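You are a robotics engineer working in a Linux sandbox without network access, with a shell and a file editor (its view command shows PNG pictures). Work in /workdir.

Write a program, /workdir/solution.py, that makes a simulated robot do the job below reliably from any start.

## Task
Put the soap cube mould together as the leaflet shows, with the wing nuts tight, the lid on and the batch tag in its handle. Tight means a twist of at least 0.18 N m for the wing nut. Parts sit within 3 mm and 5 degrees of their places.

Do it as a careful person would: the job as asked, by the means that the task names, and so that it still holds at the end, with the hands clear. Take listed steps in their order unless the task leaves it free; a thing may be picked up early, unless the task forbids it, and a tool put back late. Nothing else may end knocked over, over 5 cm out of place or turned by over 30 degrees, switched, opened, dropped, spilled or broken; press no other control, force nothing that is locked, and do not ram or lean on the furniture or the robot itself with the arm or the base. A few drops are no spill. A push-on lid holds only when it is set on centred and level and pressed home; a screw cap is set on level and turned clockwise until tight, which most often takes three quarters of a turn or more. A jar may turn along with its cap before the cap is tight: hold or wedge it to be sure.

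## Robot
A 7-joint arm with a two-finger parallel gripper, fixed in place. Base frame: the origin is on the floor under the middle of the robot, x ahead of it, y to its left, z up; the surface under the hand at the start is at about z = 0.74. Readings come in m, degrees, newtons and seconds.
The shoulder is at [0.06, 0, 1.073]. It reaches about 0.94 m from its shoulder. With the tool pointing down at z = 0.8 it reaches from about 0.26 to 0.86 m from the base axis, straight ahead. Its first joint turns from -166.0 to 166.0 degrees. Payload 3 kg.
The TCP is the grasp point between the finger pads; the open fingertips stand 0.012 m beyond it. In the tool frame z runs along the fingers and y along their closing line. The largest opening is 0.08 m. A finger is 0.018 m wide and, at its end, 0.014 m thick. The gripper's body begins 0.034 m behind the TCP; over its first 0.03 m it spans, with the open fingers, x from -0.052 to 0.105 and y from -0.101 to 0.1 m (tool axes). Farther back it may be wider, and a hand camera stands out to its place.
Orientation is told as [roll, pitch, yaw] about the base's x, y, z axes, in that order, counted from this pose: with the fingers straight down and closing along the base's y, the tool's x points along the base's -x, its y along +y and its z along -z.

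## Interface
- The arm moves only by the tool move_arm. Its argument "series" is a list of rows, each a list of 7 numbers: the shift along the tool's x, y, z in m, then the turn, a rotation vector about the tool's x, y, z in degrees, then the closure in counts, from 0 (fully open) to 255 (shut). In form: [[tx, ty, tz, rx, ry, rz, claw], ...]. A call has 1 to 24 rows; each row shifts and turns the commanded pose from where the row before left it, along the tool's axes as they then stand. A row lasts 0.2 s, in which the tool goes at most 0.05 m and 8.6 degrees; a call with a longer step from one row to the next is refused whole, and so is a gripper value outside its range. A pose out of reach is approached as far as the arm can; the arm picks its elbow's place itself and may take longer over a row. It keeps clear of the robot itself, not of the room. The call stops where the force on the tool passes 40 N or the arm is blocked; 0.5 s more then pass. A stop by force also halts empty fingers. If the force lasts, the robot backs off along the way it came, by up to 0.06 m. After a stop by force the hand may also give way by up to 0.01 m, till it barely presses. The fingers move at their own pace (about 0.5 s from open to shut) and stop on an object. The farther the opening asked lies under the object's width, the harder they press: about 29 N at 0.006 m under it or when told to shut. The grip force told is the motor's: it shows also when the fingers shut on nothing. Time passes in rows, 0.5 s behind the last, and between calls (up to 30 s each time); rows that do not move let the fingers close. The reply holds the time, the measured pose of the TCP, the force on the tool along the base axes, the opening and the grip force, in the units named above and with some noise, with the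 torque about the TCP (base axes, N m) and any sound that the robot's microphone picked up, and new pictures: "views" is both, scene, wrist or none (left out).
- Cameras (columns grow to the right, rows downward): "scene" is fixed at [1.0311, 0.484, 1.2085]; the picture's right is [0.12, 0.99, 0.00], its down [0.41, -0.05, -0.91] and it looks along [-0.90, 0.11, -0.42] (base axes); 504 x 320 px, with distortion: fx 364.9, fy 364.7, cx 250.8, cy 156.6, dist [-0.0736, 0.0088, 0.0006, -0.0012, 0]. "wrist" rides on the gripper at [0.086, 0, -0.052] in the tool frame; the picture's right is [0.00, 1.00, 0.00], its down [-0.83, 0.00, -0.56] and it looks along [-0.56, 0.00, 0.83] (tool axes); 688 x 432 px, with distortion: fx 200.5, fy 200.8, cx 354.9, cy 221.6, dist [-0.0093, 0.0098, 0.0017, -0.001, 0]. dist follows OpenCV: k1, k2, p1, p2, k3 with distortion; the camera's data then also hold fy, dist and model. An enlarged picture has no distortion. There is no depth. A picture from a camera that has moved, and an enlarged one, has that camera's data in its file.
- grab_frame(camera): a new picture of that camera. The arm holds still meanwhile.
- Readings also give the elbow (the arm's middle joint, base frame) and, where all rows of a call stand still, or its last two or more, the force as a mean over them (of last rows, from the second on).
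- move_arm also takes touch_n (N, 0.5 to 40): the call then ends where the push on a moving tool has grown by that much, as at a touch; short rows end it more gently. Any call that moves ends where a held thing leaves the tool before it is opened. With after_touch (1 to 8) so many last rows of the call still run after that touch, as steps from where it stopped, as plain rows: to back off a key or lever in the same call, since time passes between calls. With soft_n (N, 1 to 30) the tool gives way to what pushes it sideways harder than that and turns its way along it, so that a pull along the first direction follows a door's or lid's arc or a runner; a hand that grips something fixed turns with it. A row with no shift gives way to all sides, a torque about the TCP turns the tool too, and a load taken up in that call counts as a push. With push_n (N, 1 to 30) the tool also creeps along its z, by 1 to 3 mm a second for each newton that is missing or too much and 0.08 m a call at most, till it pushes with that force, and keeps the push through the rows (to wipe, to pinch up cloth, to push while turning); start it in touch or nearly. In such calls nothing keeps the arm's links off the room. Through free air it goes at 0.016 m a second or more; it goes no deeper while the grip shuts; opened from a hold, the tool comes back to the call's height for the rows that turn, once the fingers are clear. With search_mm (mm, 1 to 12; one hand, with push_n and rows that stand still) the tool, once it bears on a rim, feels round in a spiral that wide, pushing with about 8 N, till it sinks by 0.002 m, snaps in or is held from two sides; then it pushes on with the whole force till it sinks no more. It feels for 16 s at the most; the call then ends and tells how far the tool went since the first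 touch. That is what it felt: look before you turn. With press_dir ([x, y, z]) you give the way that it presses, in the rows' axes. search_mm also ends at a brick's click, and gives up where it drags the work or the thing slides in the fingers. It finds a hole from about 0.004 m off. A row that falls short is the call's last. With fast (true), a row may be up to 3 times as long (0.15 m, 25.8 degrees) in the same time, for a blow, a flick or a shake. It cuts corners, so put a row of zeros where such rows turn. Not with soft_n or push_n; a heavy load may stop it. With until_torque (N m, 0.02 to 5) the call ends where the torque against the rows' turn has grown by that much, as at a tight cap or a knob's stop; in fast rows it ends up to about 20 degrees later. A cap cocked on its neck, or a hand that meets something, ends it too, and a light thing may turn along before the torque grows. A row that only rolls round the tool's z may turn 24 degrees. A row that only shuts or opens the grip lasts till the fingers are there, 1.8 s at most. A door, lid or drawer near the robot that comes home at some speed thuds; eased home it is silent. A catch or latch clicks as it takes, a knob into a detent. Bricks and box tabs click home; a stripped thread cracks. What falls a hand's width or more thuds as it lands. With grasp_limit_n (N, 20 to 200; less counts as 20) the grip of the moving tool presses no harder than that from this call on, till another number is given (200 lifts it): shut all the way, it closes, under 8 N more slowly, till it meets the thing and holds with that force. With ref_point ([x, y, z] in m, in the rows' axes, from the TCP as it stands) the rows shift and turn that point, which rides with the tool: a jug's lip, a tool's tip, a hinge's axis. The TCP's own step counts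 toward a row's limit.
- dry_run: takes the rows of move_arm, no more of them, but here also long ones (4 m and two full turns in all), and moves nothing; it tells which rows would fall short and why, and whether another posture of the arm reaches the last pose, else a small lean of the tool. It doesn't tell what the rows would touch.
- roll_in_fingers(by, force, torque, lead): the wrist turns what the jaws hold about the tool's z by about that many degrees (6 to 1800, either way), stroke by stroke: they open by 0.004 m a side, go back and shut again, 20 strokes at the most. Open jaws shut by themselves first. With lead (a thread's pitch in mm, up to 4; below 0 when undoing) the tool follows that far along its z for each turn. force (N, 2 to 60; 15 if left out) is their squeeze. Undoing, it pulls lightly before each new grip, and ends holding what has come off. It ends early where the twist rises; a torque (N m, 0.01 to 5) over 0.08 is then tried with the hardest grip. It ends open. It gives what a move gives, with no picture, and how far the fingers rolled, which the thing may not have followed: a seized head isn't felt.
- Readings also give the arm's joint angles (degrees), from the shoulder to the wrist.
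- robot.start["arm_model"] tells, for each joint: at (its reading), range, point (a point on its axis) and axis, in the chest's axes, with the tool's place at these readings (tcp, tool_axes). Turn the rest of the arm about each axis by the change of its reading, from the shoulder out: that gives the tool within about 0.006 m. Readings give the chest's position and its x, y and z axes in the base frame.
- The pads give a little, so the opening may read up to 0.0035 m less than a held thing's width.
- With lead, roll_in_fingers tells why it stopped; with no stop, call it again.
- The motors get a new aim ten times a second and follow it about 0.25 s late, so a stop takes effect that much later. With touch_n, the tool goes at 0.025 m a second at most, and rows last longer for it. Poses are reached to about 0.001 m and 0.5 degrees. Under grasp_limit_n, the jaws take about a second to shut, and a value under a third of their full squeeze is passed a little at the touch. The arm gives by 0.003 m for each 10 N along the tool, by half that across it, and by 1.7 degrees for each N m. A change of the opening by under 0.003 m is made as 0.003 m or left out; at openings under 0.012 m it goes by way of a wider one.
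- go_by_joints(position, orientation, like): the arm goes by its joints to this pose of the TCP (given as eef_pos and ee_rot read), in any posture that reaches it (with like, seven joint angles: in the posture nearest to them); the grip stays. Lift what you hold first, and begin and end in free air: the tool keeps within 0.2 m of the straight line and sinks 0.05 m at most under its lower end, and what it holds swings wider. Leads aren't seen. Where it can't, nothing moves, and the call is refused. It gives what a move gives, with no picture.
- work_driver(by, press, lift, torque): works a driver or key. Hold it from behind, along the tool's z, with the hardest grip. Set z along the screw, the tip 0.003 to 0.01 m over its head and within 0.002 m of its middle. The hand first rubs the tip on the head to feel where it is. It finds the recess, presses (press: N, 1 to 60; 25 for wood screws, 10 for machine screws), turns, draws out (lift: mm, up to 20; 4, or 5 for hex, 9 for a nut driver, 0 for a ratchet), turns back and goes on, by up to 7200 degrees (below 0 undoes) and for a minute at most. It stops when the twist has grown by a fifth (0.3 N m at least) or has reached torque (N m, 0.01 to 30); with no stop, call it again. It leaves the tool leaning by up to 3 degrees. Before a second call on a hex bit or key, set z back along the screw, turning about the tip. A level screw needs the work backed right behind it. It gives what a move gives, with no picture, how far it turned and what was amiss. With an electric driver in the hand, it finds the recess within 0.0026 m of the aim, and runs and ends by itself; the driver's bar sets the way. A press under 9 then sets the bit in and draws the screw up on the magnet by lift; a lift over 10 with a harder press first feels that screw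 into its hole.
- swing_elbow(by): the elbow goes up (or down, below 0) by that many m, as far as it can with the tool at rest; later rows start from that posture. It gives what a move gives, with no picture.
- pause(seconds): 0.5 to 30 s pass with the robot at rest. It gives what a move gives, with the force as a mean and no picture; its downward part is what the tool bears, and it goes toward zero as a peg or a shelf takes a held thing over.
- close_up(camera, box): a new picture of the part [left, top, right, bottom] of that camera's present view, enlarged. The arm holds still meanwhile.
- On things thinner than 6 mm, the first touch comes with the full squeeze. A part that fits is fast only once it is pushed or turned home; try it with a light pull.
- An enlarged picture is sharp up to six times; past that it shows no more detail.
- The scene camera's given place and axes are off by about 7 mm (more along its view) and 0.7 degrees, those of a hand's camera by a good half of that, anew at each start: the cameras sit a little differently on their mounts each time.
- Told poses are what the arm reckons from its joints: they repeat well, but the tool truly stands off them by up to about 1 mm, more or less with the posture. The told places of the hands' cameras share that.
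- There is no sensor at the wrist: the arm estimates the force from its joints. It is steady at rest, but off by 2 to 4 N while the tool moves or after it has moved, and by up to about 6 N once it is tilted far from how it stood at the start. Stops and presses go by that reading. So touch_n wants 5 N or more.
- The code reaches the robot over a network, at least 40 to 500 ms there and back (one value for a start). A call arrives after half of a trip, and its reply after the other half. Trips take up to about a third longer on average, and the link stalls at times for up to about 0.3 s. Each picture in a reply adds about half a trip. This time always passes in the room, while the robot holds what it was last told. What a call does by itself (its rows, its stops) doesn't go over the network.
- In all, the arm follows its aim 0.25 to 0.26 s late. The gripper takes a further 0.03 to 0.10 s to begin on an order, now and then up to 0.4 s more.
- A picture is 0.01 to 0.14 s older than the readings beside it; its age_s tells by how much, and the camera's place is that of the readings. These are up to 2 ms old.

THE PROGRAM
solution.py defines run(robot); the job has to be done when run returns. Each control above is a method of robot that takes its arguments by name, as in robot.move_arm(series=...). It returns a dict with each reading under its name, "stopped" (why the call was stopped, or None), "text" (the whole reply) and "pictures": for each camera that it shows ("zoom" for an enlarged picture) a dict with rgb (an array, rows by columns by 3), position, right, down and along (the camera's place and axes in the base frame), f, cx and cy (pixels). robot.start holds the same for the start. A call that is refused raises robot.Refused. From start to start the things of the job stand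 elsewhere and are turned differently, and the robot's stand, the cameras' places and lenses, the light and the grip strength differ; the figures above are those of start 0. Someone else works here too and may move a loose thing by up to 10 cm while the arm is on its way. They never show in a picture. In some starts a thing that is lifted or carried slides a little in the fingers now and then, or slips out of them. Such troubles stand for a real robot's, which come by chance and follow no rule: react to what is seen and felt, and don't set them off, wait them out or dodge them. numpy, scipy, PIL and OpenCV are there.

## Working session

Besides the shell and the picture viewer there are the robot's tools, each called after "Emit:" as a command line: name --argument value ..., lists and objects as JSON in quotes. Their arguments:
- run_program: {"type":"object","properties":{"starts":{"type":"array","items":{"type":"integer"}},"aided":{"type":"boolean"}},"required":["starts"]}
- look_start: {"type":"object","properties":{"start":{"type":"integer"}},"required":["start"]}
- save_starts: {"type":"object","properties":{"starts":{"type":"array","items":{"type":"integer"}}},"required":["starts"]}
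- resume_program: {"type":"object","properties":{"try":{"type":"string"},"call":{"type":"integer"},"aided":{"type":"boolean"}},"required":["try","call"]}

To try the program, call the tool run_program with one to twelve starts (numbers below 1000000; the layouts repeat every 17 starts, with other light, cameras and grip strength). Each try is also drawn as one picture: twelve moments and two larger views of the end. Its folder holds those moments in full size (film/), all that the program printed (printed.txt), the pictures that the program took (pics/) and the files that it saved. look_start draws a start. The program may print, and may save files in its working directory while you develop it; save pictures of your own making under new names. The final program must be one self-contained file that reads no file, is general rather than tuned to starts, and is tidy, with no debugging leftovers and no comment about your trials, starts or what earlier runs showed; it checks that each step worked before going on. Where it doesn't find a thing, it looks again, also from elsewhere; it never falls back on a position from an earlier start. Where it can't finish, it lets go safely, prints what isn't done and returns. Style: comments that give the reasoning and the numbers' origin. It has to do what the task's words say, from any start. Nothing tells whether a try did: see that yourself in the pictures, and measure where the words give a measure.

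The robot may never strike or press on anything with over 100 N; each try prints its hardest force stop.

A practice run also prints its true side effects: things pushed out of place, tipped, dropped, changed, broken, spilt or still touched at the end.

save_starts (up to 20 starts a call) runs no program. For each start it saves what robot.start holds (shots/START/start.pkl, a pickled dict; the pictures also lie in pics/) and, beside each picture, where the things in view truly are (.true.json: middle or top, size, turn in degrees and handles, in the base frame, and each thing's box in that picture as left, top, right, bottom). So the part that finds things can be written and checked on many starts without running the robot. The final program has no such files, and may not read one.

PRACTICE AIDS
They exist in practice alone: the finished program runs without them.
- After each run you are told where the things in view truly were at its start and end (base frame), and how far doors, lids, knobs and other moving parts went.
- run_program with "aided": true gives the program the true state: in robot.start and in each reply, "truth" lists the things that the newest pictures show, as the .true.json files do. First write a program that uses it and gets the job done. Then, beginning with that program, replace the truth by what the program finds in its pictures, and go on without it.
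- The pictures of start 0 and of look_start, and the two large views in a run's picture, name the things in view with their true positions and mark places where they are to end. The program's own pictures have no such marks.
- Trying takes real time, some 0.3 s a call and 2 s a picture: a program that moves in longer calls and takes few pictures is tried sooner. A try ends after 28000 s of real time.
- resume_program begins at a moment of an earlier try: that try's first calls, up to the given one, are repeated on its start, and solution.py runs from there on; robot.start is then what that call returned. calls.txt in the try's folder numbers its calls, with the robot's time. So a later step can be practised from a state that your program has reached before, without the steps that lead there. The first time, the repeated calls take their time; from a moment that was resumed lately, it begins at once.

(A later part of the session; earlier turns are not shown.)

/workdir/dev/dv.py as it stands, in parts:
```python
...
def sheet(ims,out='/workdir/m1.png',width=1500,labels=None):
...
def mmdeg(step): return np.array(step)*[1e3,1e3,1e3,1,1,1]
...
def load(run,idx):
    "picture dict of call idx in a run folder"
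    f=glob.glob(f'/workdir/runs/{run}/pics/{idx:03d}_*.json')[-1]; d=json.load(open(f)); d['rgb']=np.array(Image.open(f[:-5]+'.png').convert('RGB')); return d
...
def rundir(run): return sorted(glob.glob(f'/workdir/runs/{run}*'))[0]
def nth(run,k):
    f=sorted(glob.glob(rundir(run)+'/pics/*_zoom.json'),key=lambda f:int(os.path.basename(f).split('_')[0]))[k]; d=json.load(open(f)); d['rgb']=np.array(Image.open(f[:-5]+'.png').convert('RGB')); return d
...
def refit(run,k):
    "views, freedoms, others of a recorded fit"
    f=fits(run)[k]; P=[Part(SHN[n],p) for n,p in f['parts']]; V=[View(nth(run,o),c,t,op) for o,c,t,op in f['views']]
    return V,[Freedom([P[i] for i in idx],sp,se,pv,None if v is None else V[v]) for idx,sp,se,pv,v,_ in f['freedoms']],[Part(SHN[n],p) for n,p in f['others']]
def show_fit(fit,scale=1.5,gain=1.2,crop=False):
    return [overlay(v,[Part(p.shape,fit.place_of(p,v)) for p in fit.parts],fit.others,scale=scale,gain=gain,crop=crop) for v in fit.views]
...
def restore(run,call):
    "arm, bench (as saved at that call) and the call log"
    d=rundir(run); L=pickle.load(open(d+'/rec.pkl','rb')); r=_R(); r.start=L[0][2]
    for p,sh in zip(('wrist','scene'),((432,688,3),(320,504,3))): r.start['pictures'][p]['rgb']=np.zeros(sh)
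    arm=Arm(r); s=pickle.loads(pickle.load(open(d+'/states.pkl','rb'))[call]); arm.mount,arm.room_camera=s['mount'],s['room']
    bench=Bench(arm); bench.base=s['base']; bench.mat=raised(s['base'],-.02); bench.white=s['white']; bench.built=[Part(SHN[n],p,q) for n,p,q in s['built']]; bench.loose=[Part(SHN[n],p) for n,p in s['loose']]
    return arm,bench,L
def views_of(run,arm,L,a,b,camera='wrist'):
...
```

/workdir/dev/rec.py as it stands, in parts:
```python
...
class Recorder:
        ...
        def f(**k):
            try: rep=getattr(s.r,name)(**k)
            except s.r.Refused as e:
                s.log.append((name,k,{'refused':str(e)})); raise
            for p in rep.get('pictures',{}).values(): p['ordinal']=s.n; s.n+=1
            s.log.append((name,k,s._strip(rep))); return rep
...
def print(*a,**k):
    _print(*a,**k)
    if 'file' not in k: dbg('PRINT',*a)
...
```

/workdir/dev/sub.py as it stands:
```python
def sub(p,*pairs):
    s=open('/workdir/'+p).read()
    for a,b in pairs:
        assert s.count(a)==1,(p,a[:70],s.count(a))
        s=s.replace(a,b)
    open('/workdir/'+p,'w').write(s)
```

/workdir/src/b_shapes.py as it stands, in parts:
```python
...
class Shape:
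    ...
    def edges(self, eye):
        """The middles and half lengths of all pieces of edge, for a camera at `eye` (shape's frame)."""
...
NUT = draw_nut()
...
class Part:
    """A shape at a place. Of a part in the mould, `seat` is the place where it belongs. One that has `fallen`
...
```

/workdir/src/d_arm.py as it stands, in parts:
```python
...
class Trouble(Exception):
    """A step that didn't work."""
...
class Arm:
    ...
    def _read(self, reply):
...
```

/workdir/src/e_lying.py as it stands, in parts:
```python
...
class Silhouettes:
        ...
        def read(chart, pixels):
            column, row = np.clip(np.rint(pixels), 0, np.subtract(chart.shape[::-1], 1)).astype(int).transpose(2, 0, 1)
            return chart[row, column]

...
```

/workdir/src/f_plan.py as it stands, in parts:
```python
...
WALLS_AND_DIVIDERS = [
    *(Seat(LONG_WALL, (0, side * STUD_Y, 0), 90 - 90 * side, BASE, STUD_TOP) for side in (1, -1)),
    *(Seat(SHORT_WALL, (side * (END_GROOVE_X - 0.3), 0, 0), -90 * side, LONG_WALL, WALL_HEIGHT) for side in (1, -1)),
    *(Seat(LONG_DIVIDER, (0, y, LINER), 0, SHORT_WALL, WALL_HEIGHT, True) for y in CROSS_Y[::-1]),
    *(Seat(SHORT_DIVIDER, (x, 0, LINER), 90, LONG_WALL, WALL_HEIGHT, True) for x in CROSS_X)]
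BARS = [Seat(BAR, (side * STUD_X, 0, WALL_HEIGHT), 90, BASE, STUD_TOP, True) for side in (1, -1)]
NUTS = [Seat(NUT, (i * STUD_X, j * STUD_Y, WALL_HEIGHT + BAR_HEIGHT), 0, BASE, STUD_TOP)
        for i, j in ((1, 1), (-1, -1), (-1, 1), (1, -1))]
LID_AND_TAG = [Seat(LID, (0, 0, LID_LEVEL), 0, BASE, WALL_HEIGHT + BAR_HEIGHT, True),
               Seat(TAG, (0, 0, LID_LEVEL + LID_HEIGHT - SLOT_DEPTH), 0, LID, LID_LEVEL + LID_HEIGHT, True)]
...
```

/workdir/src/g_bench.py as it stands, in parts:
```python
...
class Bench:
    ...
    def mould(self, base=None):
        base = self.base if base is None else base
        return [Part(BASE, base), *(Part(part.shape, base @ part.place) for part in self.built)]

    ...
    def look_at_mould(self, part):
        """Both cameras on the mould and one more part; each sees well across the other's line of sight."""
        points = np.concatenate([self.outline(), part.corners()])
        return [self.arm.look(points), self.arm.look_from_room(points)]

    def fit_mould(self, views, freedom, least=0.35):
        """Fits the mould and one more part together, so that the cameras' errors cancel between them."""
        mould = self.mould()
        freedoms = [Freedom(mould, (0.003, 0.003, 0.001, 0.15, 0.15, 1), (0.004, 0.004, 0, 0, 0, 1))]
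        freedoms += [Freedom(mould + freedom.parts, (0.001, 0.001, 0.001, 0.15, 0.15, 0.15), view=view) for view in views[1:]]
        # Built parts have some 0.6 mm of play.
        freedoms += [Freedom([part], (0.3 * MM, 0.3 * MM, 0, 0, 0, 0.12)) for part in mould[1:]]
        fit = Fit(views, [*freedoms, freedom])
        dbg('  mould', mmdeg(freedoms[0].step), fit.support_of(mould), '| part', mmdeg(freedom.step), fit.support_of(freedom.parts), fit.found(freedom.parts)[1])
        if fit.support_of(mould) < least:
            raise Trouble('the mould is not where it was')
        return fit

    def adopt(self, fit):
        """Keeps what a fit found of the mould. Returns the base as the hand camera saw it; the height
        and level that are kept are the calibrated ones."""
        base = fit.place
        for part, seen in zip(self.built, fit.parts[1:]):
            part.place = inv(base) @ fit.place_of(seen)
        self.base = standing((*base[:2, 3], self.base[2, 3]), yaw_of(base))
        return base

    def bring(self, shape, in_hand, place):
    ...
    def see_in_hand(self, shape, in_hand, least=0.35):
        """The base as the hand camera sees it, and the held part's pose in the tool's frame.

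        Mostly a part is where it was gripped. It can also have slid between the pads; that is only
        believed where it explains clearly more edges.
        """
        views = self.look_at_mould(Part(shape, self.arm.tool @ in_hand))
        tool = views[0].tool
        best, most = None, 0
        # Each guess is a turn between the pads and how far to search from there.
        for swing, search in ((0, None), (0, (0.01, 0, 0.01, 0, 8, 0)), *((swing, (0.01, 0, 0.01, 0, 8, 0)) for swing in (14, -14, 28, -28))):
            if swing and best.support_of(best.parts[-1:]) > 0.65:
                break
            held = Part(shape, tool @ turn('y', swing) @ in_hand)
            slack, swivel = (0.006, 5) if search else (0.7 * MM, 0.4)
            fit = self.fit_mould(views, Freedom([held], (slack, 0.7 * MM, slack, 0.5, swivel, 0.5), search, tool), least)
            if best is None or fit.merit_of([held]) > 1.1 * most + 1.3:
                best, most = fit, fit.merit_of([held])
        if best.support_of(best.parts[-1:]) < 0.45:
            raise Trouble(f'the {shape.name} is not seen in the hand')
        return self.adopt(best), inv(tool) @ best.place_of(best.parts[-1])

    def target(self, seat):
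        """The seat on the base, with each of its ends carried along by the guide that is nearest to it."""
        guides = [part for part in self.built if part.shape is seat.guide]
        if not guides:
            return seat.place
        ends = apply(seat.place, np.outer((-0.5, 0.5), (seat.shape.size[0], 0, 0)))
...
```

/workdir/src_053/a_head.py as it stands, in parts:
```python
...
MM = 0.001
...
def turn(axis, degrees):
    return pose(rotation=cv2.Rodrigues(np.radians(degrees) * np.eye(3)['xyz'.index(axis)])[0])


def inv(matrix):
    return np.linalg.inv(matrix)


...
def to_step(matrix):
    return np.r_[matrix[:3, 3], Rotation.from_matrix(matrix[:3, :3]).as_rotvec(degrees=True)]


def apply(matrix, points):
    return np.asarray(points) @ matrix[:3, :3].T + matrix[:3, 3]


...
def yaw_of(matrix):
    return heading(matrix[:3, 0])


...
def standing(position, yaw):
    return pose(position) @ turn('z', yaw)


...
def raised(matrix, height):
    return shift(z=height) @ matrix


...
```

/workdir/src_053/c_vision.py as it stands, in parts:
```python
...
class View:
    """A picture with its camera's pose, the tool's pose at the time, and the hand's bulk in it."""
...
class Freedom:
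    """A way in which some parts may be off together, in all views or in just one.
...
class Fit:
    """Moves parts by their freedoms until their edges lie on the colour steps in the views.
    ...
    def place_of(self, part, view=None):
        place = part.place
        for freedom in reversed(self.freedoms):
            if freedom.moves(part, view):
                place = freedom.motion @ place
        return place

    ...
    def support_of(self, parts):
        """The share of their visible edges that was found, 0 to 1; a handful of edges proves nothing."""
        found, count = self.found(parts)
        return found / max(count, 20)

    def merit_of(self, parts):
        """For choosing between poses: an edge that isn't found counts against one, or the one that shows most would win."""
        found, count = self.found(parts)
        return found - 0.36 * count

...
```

```bash
cd /workdir && cat dev/dv.py dev/rec.py dev/build.py | head -190; ls runs | tail -45 | tr '\n' ' '; cat dev/t48.py
```

```text
import sys,pickle,glob,json,time,os
for f in sorted(glob.glob('/workdir/src/*.py')): exec(compile(open(f).read(),f,'exec'))
from PIL import Image, ImageDraw
np.set_printoptions(precision=2,suppress=True,linewidth=170)
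MT=pose((.086,-.0016,-.0518),Rotation.from_matrix(np.array([[0,1,0],[-.827,0,-.5622],[-.5622,0,.827]]).T).as_matrix())
def overlay(view,things,others=(),scale=2,crop=False,hand=False,gain=1.):
    im=cv2.resize(np.clip(view.rgb*gain,0,255).astype(np.uint8),None,fx=scale,fy=scale,interpolation=cv2.INTER_CUBIC)
    if hand and len(view.hand):
        u,v=np.meshgrid(np.arange(0,view.extent[0],4),np.arange(0,view.extent[1],4)); uv=np.c_[u.ravel(),v.ravel()]
        P=apply(view.camera,np.c_[(uv-view.centre)/view.focal,np.ones(len(uv))])
        for q in uv[view.hidden(P,view.hand)]: cv2.circle(im,tuple(int(a) for a in (q+.5)*scale),1,(255,0,255),-1)
    e=Edges(view,things,others,.001) if things else None
    if e is not None and len(e.points):
        g,w=e.match(np.zeros(len(e.points)),np.hypot(1,.4*MM/e.pixel_size))
        for p,n,ww in zip(e.pixels,e.normals,w):
            t=np.array([n[1],-n[0]])*2.5/scale; a=((p-t+.5)*scale-.5)*16; b=((p+t+.5)*scale-.5)*16
            cv2.line(im,tuple(int(x) for x in a),tuple(int(x) for x in b),(0,255,0) if ww>.5 else (255,255,0) if ww>.15 else (255,0,0),1,cv2.LINE_AA,4)
        if crop:
            lo=np.maximum((e.pixels.min(0)-15)*scale,0).astype(int); hi=((e.pixels.max(0)+15)*scale).astype(int); im=im[lo[1]:hi[1],lo[0]:hi[0]]
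    return im
def sheet(ims,out='/workdir/m1.png',width=1500,labels=None):
    x=y=h=0; pos=[]
    for i in ims:
        if x+i.shape[1]>width and x>0: x=0;y+=h+3;h=0
        pos.append((x,y)); x+=i.shape[1]+3; h=max(h,i.shape[0])
    W=Image.new('RGB',(max(p[0]+i.shape[1] for p,i in zip(pos,ims)),y+h)); d=ImageDraw.Draw(W)
    for k,(p,i) in enumerate(zip(pos,ims)):
        W.paste(Image.fromarray(np.ascontiguousarray(i).astype(np.uint8)),p)
        if labels: d.text((p[0]+2,p[1]+2),str(labels[k]),fill=(255,255,0))
    W.save(out)
def mmdeg(step): return np.array(step)*[1e3,1e3,1e3,1,1,1]
def dbg(*a): print(*a)
def load(run,idx):
    "picture dict of call idx in a run folder"
    f=glob.glob(f'/workdir/runs/{run}/pics/{idx:03d}_*.json')[-1]; d=json.load(open(f)); d['rgb']=np.array(Image.open(f[:-5]+'.png').convert('RGB')); return d
def zooms(run): return [int(os.path.basename(f)[:3]) for f in sorted(glob.glob(f'/workdir/runs/{run}/pics/*_zoom.json'))]
def pics(run): return [int(os.path.basename(f)[:3]) for f in sorted(glob.glob(f'/workdir/runs/{run}/pics/*.json'))]
SHN={s.name:s for s in (BASE,LONG_WALL,SHORT_WALL,LONG_DIVIDER,SHORT_DIVIDER,BAR,LID,TAG,NUT)}
def rundir(run): return sorted(glob.glob(f'/workdir/runs/{run}*'))[0]
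def nth(run,k):
    f=sorted(glob.glob(rundir(run)+'/pics/*_zoom.json'),key=lambda f:int(os.path.basename(f).split('_')[0]))[k]; d=json.load(open(f)); d['rgb']=np.array(Image.open(f[:-5]+'.png').convert('RGB')); return d
def fits(run): return pickle.load(open(rundir(run)+'/fits.pkl','rb'))
def refit(run,k):
    "views, freedoms, others of a recorded fit"
    f=fits(run)[k]; P=[Part(SHN[n],p) for n,p in f['parts']]; V=[View(nth(run,o),c,t,op) for o,c,t,op in f['views']]
    return V,[Freedom([P[i] for i in idx],sp,se,pv,None if v is None else V[v]) for idx,sp,se,pv,v,_ in f['freedoms']],[Part(SHN[n],p) for n,p in f['others']]
def show_fit(fit,scale=1.5,gain=1.2,crop=False):
    return [overlay(v,[Part(p.shape,fit.place_of(p,v)) for p in fit.parts],fit.others,scale=scale,gain=gain,crop=crop) for v in fit.views]
SURVEY={s:(f'013_start{s}' if s in (1,2,5,6,7) else f'014_start{s}') for s in range(17)}
def survey(s):
    run=SURVEY[s]; d=pickle.load(open(rundir(run)+'/survey.pkl','rb'))
    d['views']=[View(nth(run,o),c,t,op) for o,t,c,op in d['views']]; return d
SH={'long mould wall':LONG_WALL,'short mould wall':SHORT_WALL,'long divider':LONG_DIVIDER,'short divider':SHORT_DIVIDER,'clamp bar':BAR,'mould lid':LID,'batch tag':TAG,'wing nut':NUT}
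def true_parts(s):
    th={}
    for t in survey_truth(s): th[(t['name'],tuple(t['centre']))]=t
    for c in ('scene','wrist'):
        for t in json.load(open(f'/workdir/shots/{s}/pics/000_{c}.true.json'))['things']: th[(t['name'],tuple(t['centre']))]=t
    out=[]
    for t in th.values():
        if t['name'] in SH:
            sh=SH[t['name']]; p=Part(sh,standing(np.array(t['centre'])-(0,0,sh.size[2]/2),t['yaw']-(90 if sh is BAR else 0))); p.t=t
            if not any(q.shape is sh and distance(q.place,p.place)<.003 for q in out): out.append(p)
    return out
def survey_truth(s): return pickle.load(open(rundir(SURVEY[s])+'/survey.pkl','rb'))['truth']
class _R: pass
def restore(run,call):
    "arm, bench (as saved at that call) and the call log"
    d=rundir(run); L=pickle.load(open(d+'/rec.pkl','rb')); r=_R(); r.start=L[0][2]
    for p,sh in zip(('wrist','scene'),((432,688,3),(320,504,3))): r.start['pictures'][p]['rgb']=np.zeros(sh)
    arm=Arm(r); s=pickle.loads(pickle.load(open(d+'/states.pkl','rb'))[call]); arm.mount,arm.room_camera=s['mount'],s['room']
    bench=Bench(arm); bench.base=s['base']; bench.mat=raised(s['base'],-.02); bench.white=s['white']; bench.built=[Part(SHN[n],p,q) for n,p,q in s['built']]; bench.loose=[Part(SHN[n],p) for n,p in s['loose']]
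    return arm,bench,L
def views_of(run,arm,L,a,b,camera='wrist'):
    out=[]; w=.08
    for i,(n,k,r) in enumerate(L[:b+1]):
        w=r.get('gripper_width',w)
        if i>=a and n=='close_up' and k['camera']==camera:
            p=nth(run,r['pictures']['zoom']['ordinal'])
            if camera=='wrist': t=told_camera(p)@inv(arm.told_mount); out.append(View(p,t@arm.mount,t,w))
            else: out.append(View(p,arm.room_camera))
    return out

def add_fixtures(run,arm,bench,L):
    S=pickle.load(open(rundir(run)+'/states.pkl','rb')); k=min(S); s=pickle.loads(S[k]); V=views_of(run,arm,L,0,k)
    if len(V)>40 or not s['built']==[]: pass
    V=[v for v in V if abs(tilt_of(v.tool@DOWN)-20)<1 and v.eye[2]>1.09][-5:] if not s['built'] else V
    floor=raised(s['base'],-.02); bench.mat=floor
    mat,bench.table=find_mat_and_table(V,floor@FIELD_MIDDLE,FIELD,bench.white); bench.fixtures=[mat,bench.table]
    for n,p in s['loose']:
        sh=SHN[n]; foot=raised(p,floor[2,3]-p[2,3])
        if sh in RACKS: bench.fixtures.append(Part(RACKS[sh],foot))
        elif sh is BAR: bench.fixtures+=[Part(BAR_REST,foot@shift(x)) for x in (-.04,.04)]
def restore2(run,call=None):
    "with the saved fixtures; call = last state at or before it"
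    S=pickle.load(open(rundir(run)+'/states.pkl','rb')); k=max(c for c in S if call is None or c<=call); arm,bench,L=restore(run,k); s=pickle.loads(S[k])
    for p,f in zip(bench.loose,s['fallen']): p.fallen=f
    for n,size,p in s['fixtures']:
        sh=TABLE_SLAB if n=='table' else BAR_REST if n=='rest' else next(r for r in RACKS.values() if abs(r.size[0]-size[0])<.001) if n=='rack' else draw_plain(n,size/MM,25)
        bench.fixtures.append(Part(sh,p))
    bench.table=bench.fixtures[1]
    return arm,bench,L

# ---- development recorder (not part of the final program)
import pickle as _pk, traceback as _tb, time as _tm
class Recorder:
    def __init__(s,robot):
        s.r=robot; s.Refused=robot.Refused; s.start=robot.start; s.log=[('start',{},s._strip(robot.start))]; s.n=0; s.fits=[]
    def _strip(s,rep):
        d=dict(rep); d['pictures']={k:{a:b for a,b in p.items() if a!='rgb'} for k,p in rep.get('pictures',{}).items()}; return d
    def __getattr__(s,name):
        def f(**k):
            try: rep=getattr(s.r,name)(**k)
            except s.r.Refused as e:
                s.log.append((name,k,{'refused':str(e)})); raise
            for p in rep.get('pictures',{}).values(): p['ordinal']=s.n; s.n+=1
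            s.log.append((name,k,s._strip(rep))); return rep
        return f
    def save(s): _pk.dump(s.log,open('rec.pkl','wb')); _pk.dump(s.fits,open('fits.pkl','wb'))
_REC=None
def dbg(*a):
    np.set_printoptions(precision=2,suppress=True,linewidth=200)
    if a and a[0] is _QUIET: return
    with open('dbg.txt','a') as f: print(f'[{len(_REC.log)-1}|{len(_REC.fits)-1}]',*[round(float(x),2) if isinstance(x,(float,np.floating)) else x for x in a],file=f)
_print=print
def print(*a,**k):
    _print(*a,**k)
    if 'file' not in k: dbg('PRINT',*a)
def mmdeg(step): return np.array(step)*[1e3,1e3,1e3,1,1,1]
_vi=View.__init__
def _v(self,picture,camera,tool=None,opening=0.): _vi(self,picture,camera,tool,opening); self.ordinal=picture.get('ordinal'); self._o=opening; self._t=tool
View.__init__=_v
_fi=Fit.__init__
def _f(self,views,freedoms,others=()):
    _fi(self,views,freedoms,others)
    nm=lambda L:[(t.shape.name,t.place.copy()) for t in L]
    _REC.fits.append(dict(parts=nm(self.parts),views=[(v.ordinal,v.camera.copy(),v._t,v._o) for v in views],others=nm(others),support=self.support,call=len(_REC.log)-1,
        freedoms=[([self.parts.index(p) for p in f.parts],f.spread,f.search,f.pivot,None if f.view is None else views.index(f.view),f.step) for f in freedoms]))
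Fit.__init__=_f
_inner=run
def run(robot):
    global _REC
    _REC=Recorder(robot); t0=_tm.time()
    try: _inner(_REC)
    except Exception: print(_tb.format_exc()[-700:])
    finally: _REC.save(); print('real s',round(_tm.time()-t0),'cpu',round(_tm.process_time()))
def save_state(arm,bench,todo):
    _STATES[len(_REC.log)-1]=_pk.dumps(dict(mount=arm.mount,room=arm.room_camera,base=bench.base,white=bench.white,built=[(p.shape.name,p.place,p.seat) for p in bench.built],loose=[(p.shape.name,p.place) for p in bench.loose],fallen=[p.fallen for p in bench.loose],fixtures=[(p.shape.name,p.shape.size,p.place) for p in bench.fixtures],left=len(todo),claw=arm.claw))
    _pk.dump(_STATES,open('states.pkl','wb')); return _QUIET
_STATES={}; _QUIET=object()
"""build.py [extra.py] [--embed name=file.pkl] : dev build (with recorder); build.py --final : clean build"""
import sys,glob,re,base64,zlib,pickle
src=''.join(open(f).read() for f in sorted(glob.glob('/workdir/src/*.py')))
if '--final' in sys.argv:
    out=[l for l in src.split('\n') if not l.strip().startswith('dbg(')]
    src='\n'.join(out).rstrip('\n')+'\n'
else:
    src+='\nimport base64 as _b64, zlib as _zl\nEMB={}\n'
    for f in sys.argv[1:]:
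        if '=' in f:
            n,p=f.split('=')
            if ':' in p: p,k=p.split(':'); raw=pickle.load(open(p,'rb'))[int(k)]
            else: raw=open(p,'rb').read()
            src+=f"EMB[{n!r}]=_zl.decompress(_b64.b64decode({base64.b64encode(zlib.compress(raw)).decode()!r}))\n"
        else: src+='\n'+open(f).read()
    src+=open('/workdir/dev/rec.py').read()
compile(src,'solution.py','exec'); open('/workdir/solution.py','w').write(src)
043_start79 043_start80 043_start81 043_start82 043_start84 044_start82 045_start0 046_start82 047_start82 048_start41 048_start82 049_start1 049_start3 050_start10 050_start11 050_start12 050_start13 050_start15 050_start2 050_start5 050_start8 051_start85 051_start86 051_start87 051_start88 051_start89 051_start90 051_start91 051_start92 051_start93 051_start94 051_start95 051_start96 052_start1 052_start12 052_start2 052_start3 053_start0 053_start10 053_start11 053_start2 053_start4 053_start6 053_start7 053_start9 exec(open('/workdir/dev/dv.py').read())
rows=[]
for d in sorted(glob.glob('/workdir/runs/053*')):
    run=os.path.basename(d); arm,bench,L=restore2(run)
    for e in pickle.load(open(d+'/coll.pkl','rb')):
        p=Part(SHN[e['name']],inv(bench.base)@e['place']); m=p.middle()*1e3; n=p.place[:3,1]*np.sign(p.place[2,1]+1e-9)
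        rows.append(f"{e['name']:13} {run[9:]:>2} c{e['call']:3} sup {e['support']:.2f} mid {m[0]:4.0f} {m[1]:4.0f} h {m[2]+20:3.0f} tilt {tilt_of(p.place):3.0f} slope {np.degrees(np.arccos(n[2])):2.0f} down {heading(n):4.0f} pitch {np.degrees(np.arcsin(abs(p.place[2,0]))):2.0f} yaw {wrap(yaw_of(p.place),180):4.0f} {'F' if e['fallen'] else ''}")
print('\n'.join(sorted(rows)))
```

```bash
cd /workdir && cat > /tmp/e1.py <<'EOF'
exec(open('/workdir/dev/sub.py').read())
sub('src/g_bench.py',
('''        views = self.look_at_mould(Part(shape, self.arm.tool @ in_hand))
        tool = views[0].tool
        best, most = None, 0
        # Each guess is a turn between the pads and how far to search from there.
        for swing, search in ((0, None), (0, (0.01, 0, 0.01, 0, 8, 0)), *((swing, (0.01, 0, 0.01, 0, 8, 0)) for swing in (14, -14, 28, -28))):
            if swing and best.support_of(best.parts[-1:]) > 0.65:
                break
            held = Part(shape, tool @ turn('y', swing) @ in_hand)
            slack, swivel = (0.006, 5) if search else (0.7 * MM, 0.4)
            fit = self.fit_mould(views, Freedom([held], (slack, 0.7 * MM, slack, 0.5, swivel, 0.5), search, tool), least)
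            if best is None or fit.merit_of([held]) > 1.1 * most + 1.3:
                best, most = fit, fit.merit_of([held])
        if best.support_of(best.parts[-1:]) < 0.45:
            raise Trouble(f'the {shape.name} is not seen in the hand')
        return self.adopt(best), inv(tool) @ best.place_of(best.parts[-1])
''','''        views = self.look_at_mould(Part(shape, self.arm.tool @ in_hand))
        tool = views[0].tool
        gripped = Freedom([Part(shape, tool @ in_hand)], (0.7 * MM, 0.7 * MM, 0.7 * MM, 0.5, 0.4, 0.5), pivot=tool)
        slid = [Freedom([Part(shape, tool @ turn('y', swivel) @ in_hand)], (0.006, 0.7 * MM, 0.006, 0.5, 5, 0.5),
                        (0.01, 0, 0.01, 0, 8, 0), tool) for swivel in (0, 14, -14, 28, -28)]
        base, place, support = self.see(views, [gripped, *slid], least)
        if support < 0.45:
            raise Trouble(f'the {shape.name} is not seen in the hand')
        return base, inv(tool) @ place

    def see_in_seat(self, seat):
        """The part in a seat, in the base's frame, and its support. It may be home, or hang in its guides."""
        home = self.base @ self.target(seat)
        seated = Freedom([Part(seat.shape, home)], (MM, MM, MM, 0.7, 0.7, 0.5))
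        swivel = np.degrees(0.012 / seat.shape.size[0])
        hanging = [Freedom([Part(seat.shape, raised(home, height))], (MM, MM, 0.006, 0.7, swivel, 0.5), (0, 0, 0.006, 0, swivel, 0))
                   for height in np.arange(0.004, seat.entry, 0.012)]
        base, place, support = self.see(self.look_at_mould(seated.parts[0]), [seated, *hanging])
        dbg('  in seat', mmdeg(to_step(inv(base @ seat.place) @ place)), support)
        return inv(base) @ place, support
'''),
('''        """The base as the hand camera sees it, and the held part's pose in the tool's frame.

        Mostly a part is where it was gripped. It can also have slid between the pads; that is only
        believed where it explains clearly more edges.
        """
''','''        """The base as the hand camera sees it, and the held part's pose in the tool's frame; it may have slid."""
'''),
('''    def fit_mould(self, views, freedom, least=0.35):''','''    def fit_mould(self, views, freedom, least):'''),
('''    def adopt(self, fit):
        """Keeps what a fit found of the mould. Returns the base as the hand camera saw it; the height
        and level that are kept are the calibrated ones."""
        base = fit.place
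        for part, seen in zip(self.built, fit.parts[1:]):
            part.place = inv(base) @ fit.place_of(seen)
        self.base = standing((*base[:2, 3], self.base[2, 3]), yaw_of(base))
        return base
''','''    def see(self, views, guesses, least=0.35):
        """The base and one more part as the hand camera sees them, and that part's support.

        The first guess at the part is the usual one; another is only believed where it explains clearly more edges.
        What is found of the mould is kept, except for its height and level, which are calibrated.
        """
        best, merit, support = None, 0, 0
        for count, guess in enumerate(guesses):
            if count > 1 and support > 0.65:
                break
            fit = self.fit_mould(views, guess, least)
            if best is None or fit.merit_of(guess.parts) > 1.1 * merit + 1.3:
                best, merit, support = fit, fit.merit_of(guess.parts), fit.support_of(guess.parts)
        base = best.place
        for part, seen in zip(self.built, best.parts[1:]):
            part.place = inv(base) @ best.place_of(seen)
        self.base = standing((*base[:2, 3], self.base[2, 3]), yaw_of(base))
        return base, best.place_of(best.parts[-1]), support
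'''))
EOF
python3 /tmp/e1.py && cat > dev/t49.py <<'EOF'
# see_in_seat on recorded check views: the seat just filled (positive) and the next, empty one (negative)
exec(open('/workdir/dev/dv.py').read())
import re
dbg=lambda *a:None
SE=[*WALLS_AND_DIVIDERS,*BARS,*NUTS,*LID_AND_TAG]
for run in sys.argv[1:]:
    d=rundir(run); S=pickle.load(open(d+'/states.pkl','rb')); out=[]
    calls=[int(m[1]) for m in re.finditer(r'^\[(\d+)\|\d+\]   check',open(d+'/dbg.txt').read(),re.M)]
    for c in calls:
        k=max(x for x in S if x<c); arm,bench,L=restore(run,k); n=len(bench.built); seat=SE[n]
        arm._read(L[c][2]); V=views_of(run,arm,L,c-1,c)+[View(v.__dict__ and nth(run,L[c][2]['pictures']['zoom']['ordinal']),arm.room_camera,arm.tool,arm.opening) for v in [bench]]
        bench.look_at_mould=lambda p:V
        pl,sup=bench.see_in_seat(seat); e=lambda pl,seat:apply(inv(seat.place)@pl,np.outer((-.5,.5),(seat.shape.size[0],0,0)))[:,2].max()*1e3
        s=f'{n}:{sup:.2f}/{e(pl,seat):.1f}'
        bench.built.append(Part(seat.shape,pl,seat.place))
        if n+1<len(SE) and SE[n+1].shape is not NUT:
            pl,sup=bench.see_in_seat(SE[n+1]); s+=f'|{sup:.2f}/{e(pl,SE[n+1]):.0f}'
        out.append(s)
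    print(run,' '.join(out),flush=True)
EOF
(time python3 dev/t49.py 051_start85 051_start86 051_start87 051_start88 ) 2>&1 | tail -12 & python3 dev/t49.py 051_start89 051_start90 051_start91 051_start94 2>&1 | tail; wait
```

```text
Traceback (most recent call last):
  File "/workdir/dev/t49.py", line 11, in <module>
    arm._read(L[c][2]); V=views_of(run,arm,L,c-1,c)+[View(v.__dict__ and nth(run,L[c][2]['pictures']['zoom']['ordinal']),arm.room_camera,arm.tool,arm.opening) for v in [bench]]
    ~~~~~~~~~^^^^^^^^^
  File "/workdir/src/d_arm.py", line 49, in _read
    self.tool = pose(reply['eef_pos'], Rotation.from_euler('xyz', reply['ee_rot'], degrees=True).as_matrix()) @ DOWN
                     ~~~~~^^^^^^^^^^^
KeyError: 'eef_pos'

real	0m2.547s
user	0m1.019s
sys	0m0.205s
Traceback (most recent call last):
  File "/workdir/dev/t49.py", line 11, in <module>
    arm._read(L[c][2]); V=views_of(run,arm,L,c-1,c)+[View(v.__dict__ and nth(run,L[c][2]['pictures']['zoom']['ordinal']),arm.room_camera,arm.tool,arm.opening) for v in [bench]]
    ~~~~~~~~~^^^^^^^^^
  File "/workdir/src/d_arm.py", line 49, in _read
    self.tool = pose(reply['eef_pos'], Rotation.from_euler('xyz', reply['ee_rot'], degrees=True).as_matrix()) @ DOWN
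                     ~~~~~^^^^^^^^^^^
KeyError: 'eef_pos'
```

```bash
cd /workdir && sed -i 's/arm._read(L\[c\]\[2\]);/arm._read(L[c-2][2]);/' dev/t49.py && (time python3 dev/t49.py 051_start85 051_start86 051_start87 051_start88 ) 2>&1 | tail -12 & cd /workdir; sleep 1; python3 dev/t49.py 051_start89 051_start90 051_start91 051_start94 2>&1 | tail; wait
```

```text
051_start89 0:0.90/0.4|0.22/63 1:0.90/0.3|0.40/7 2:0.88/0.2|0.31/1 3:0.87/0.3|0.40/41 4:0.92/-0.4|0.28/52 5:0.91/-0.4|0.40/21 6:0.88/-0.3|0.44/17 7:0.88/-0.4|0.45/18 8:0.89/-0.3|0.47/19 9:0.95/-0.2|0.41/9 10:0.83/0.4|0.33/3 11:0.84/0.7 16:0.71/0.4|0.35/-1 17:0.87/0.2
051_start90 0:0.88/0.5|0.31/45 1:0.92/0.5|0.58/9 2:0.91/0.6|0.33/1 3:0.86/0.2|0.35/14 4:0.90/-0.6|0.27/49 5:0.90/-0.4|0.41/31 6:0.89/-0.4|0.45/21 7:0.94/-0.3|0.47/22 8:0.94/-0.2|0.49/23 9:0.96/-0.2|0.41/15 10:0.85/0.5|0.36/6 11:0.83/0.7 16:0.76/0.3|0.42/13 17:0.90/0.3
051_start91 0:0.90/0.5|0.30/15 1:0.91/0.8|0.40/1 2:0.91/0.4|0.35/1 3:0.88/0.2|0.39/9
051_start94 0:0.90/0.3|0.28/64 1:0.92/0.1|0.45/0 2:0.92/0.1|0.27/1 3:0.91/0.3|0.27/28 4:0.91/-0.6|0.19/-1 5:0.92/-0.5|0.41/21 6:0.94/-0.3|0.48/18 7:0.94/-0.3|0.48/18 8:0.94/-0.4|0.50/19 9:0.95/-0.3|0.43/8 10:0.83/0.5|0.26/3 11:0.88/0.7 16:0.77/0.5|0.25/-1 17:0.95/0.4
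051_start85 0:0.89/0.4|0.29/57 1:0.92/0.7|0.56/7 2:0.87/0.2|0.27/1 3:0.88/0.1|0.32/36 4:0.93/-0.4|0.31/35 5:0.91/-0.5|0.47/27 6:0.94/-0.3|0.49/19 7:0.92/-0.4|0.49/18 8:0.93/-0.2|0.49/19 9:0.94/-0.2|0.49/8 10:0.83/0.2|0.32/6
051_start86 0:0.87/0.5|0.21/50 1:0.87/0.7|0.32/1 2:0.82/0.3|0.27/1 3:0.86/0.2|0.29/29 4:0.90/-0.4|0.27/26 5:0.89/-0.4|0.36/25 6:0.88/-0.3|0.42/15 7:0.87/-0.4|0.46/16 8:0.90/-0.2|0.46/17 9:0.91/-0.2|0.46/20 10:0.78/0.5|0.27/3 11:0.85/0.7 16:0.67/0.7|0.29/-0 17:0.88/0.1
051_start87 0:0.89/0.4|0.25/69 1:0.90/0.6|0.35/1 2:0.89/0.7|0.31/1 3:0.92/0.7|0.32/26 4:0.88/-0.5|0.27/46 5:0.65/-1.9|0.47/23 6:0.92/-0.2|0.41/31 7:0.89/-0.2|0.42/33 8:0.92/-0.1|0.46/36 9:0.94/-0.1|0.38/11 10:0.83/0.4|0.39/5 11:0.87/0.5 16:0.77/0.3|0.42/5 17:0.87/0.5
051_start88 0:0.90/0.5|0.25/69 1:0.90/0.4|0.38/1 2:0.89/0.5|0.26/1 3:0.88/0.3|0.31/21 4:0.91/-0.4|0.36/43 5:0.91/-0.4|0.40/25 6:0.87/0.0|0.47/22 7:0.89/-0.4|0.47/22 8:0.88/-0.3|0.48/23 9:0.93/-0.2|0.39/12 10:0.84/0.4|0.33/5 11:0.84/0.7 16:0.71/0.4|0.40/10 17:0.86/0.2

real	5m26.077s
user	4m48.176s
sys	0m9.311s
```

```bash
cd /workdir && grep -n "check\|=====\|PRINT" runs/051_start87/dbg.txt | sed -n 9,14p | cut -c1-170; cat > /tmp/t.py <<'EOF'
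exec(open('/workdir/dev/dv.py').read())
import re
run='051_start87'
ms=[(int(m[1]),int(m[2])) for m in re.finditer(r'^\[(\d+)\|(\d+)\]   check',open(rundir(run)+'/dbg.txt').read(),re.M)]
V,F,O=refit(run,ms[5][1]); f=Fit(V,F,O); print(f.support,f.support_of(f.parts[-1:]))
sheet(show_fit(f,scale=1.1,gain=1.1))
EOF
python3 /tmp/t.py
```

```text
57:[174|92] ===== short wall grasp -27 -4 0 yaw 89 way 0.0 t 259.3
69:[201|101]   check [ 0.19 -0.82  0.34 -0.47  0.26  0.53]
70:[201|101] ===== long divider grasp -64 -16 4 yaw 177 way 0.0 t 308.8
82:[228|109]   check [-0.78  1.24 -0.54 -0.75 -0.02  0.38]
83:[228|109] ===== long divider grasp -80 -12 16 yaw 175 way 0.0 t 344.1
97:[255|119]   check [ 0.18  1.32 -0.44 -0.67 -0.03  0.08]
0.8845073931105606 0.9259944659151179
```

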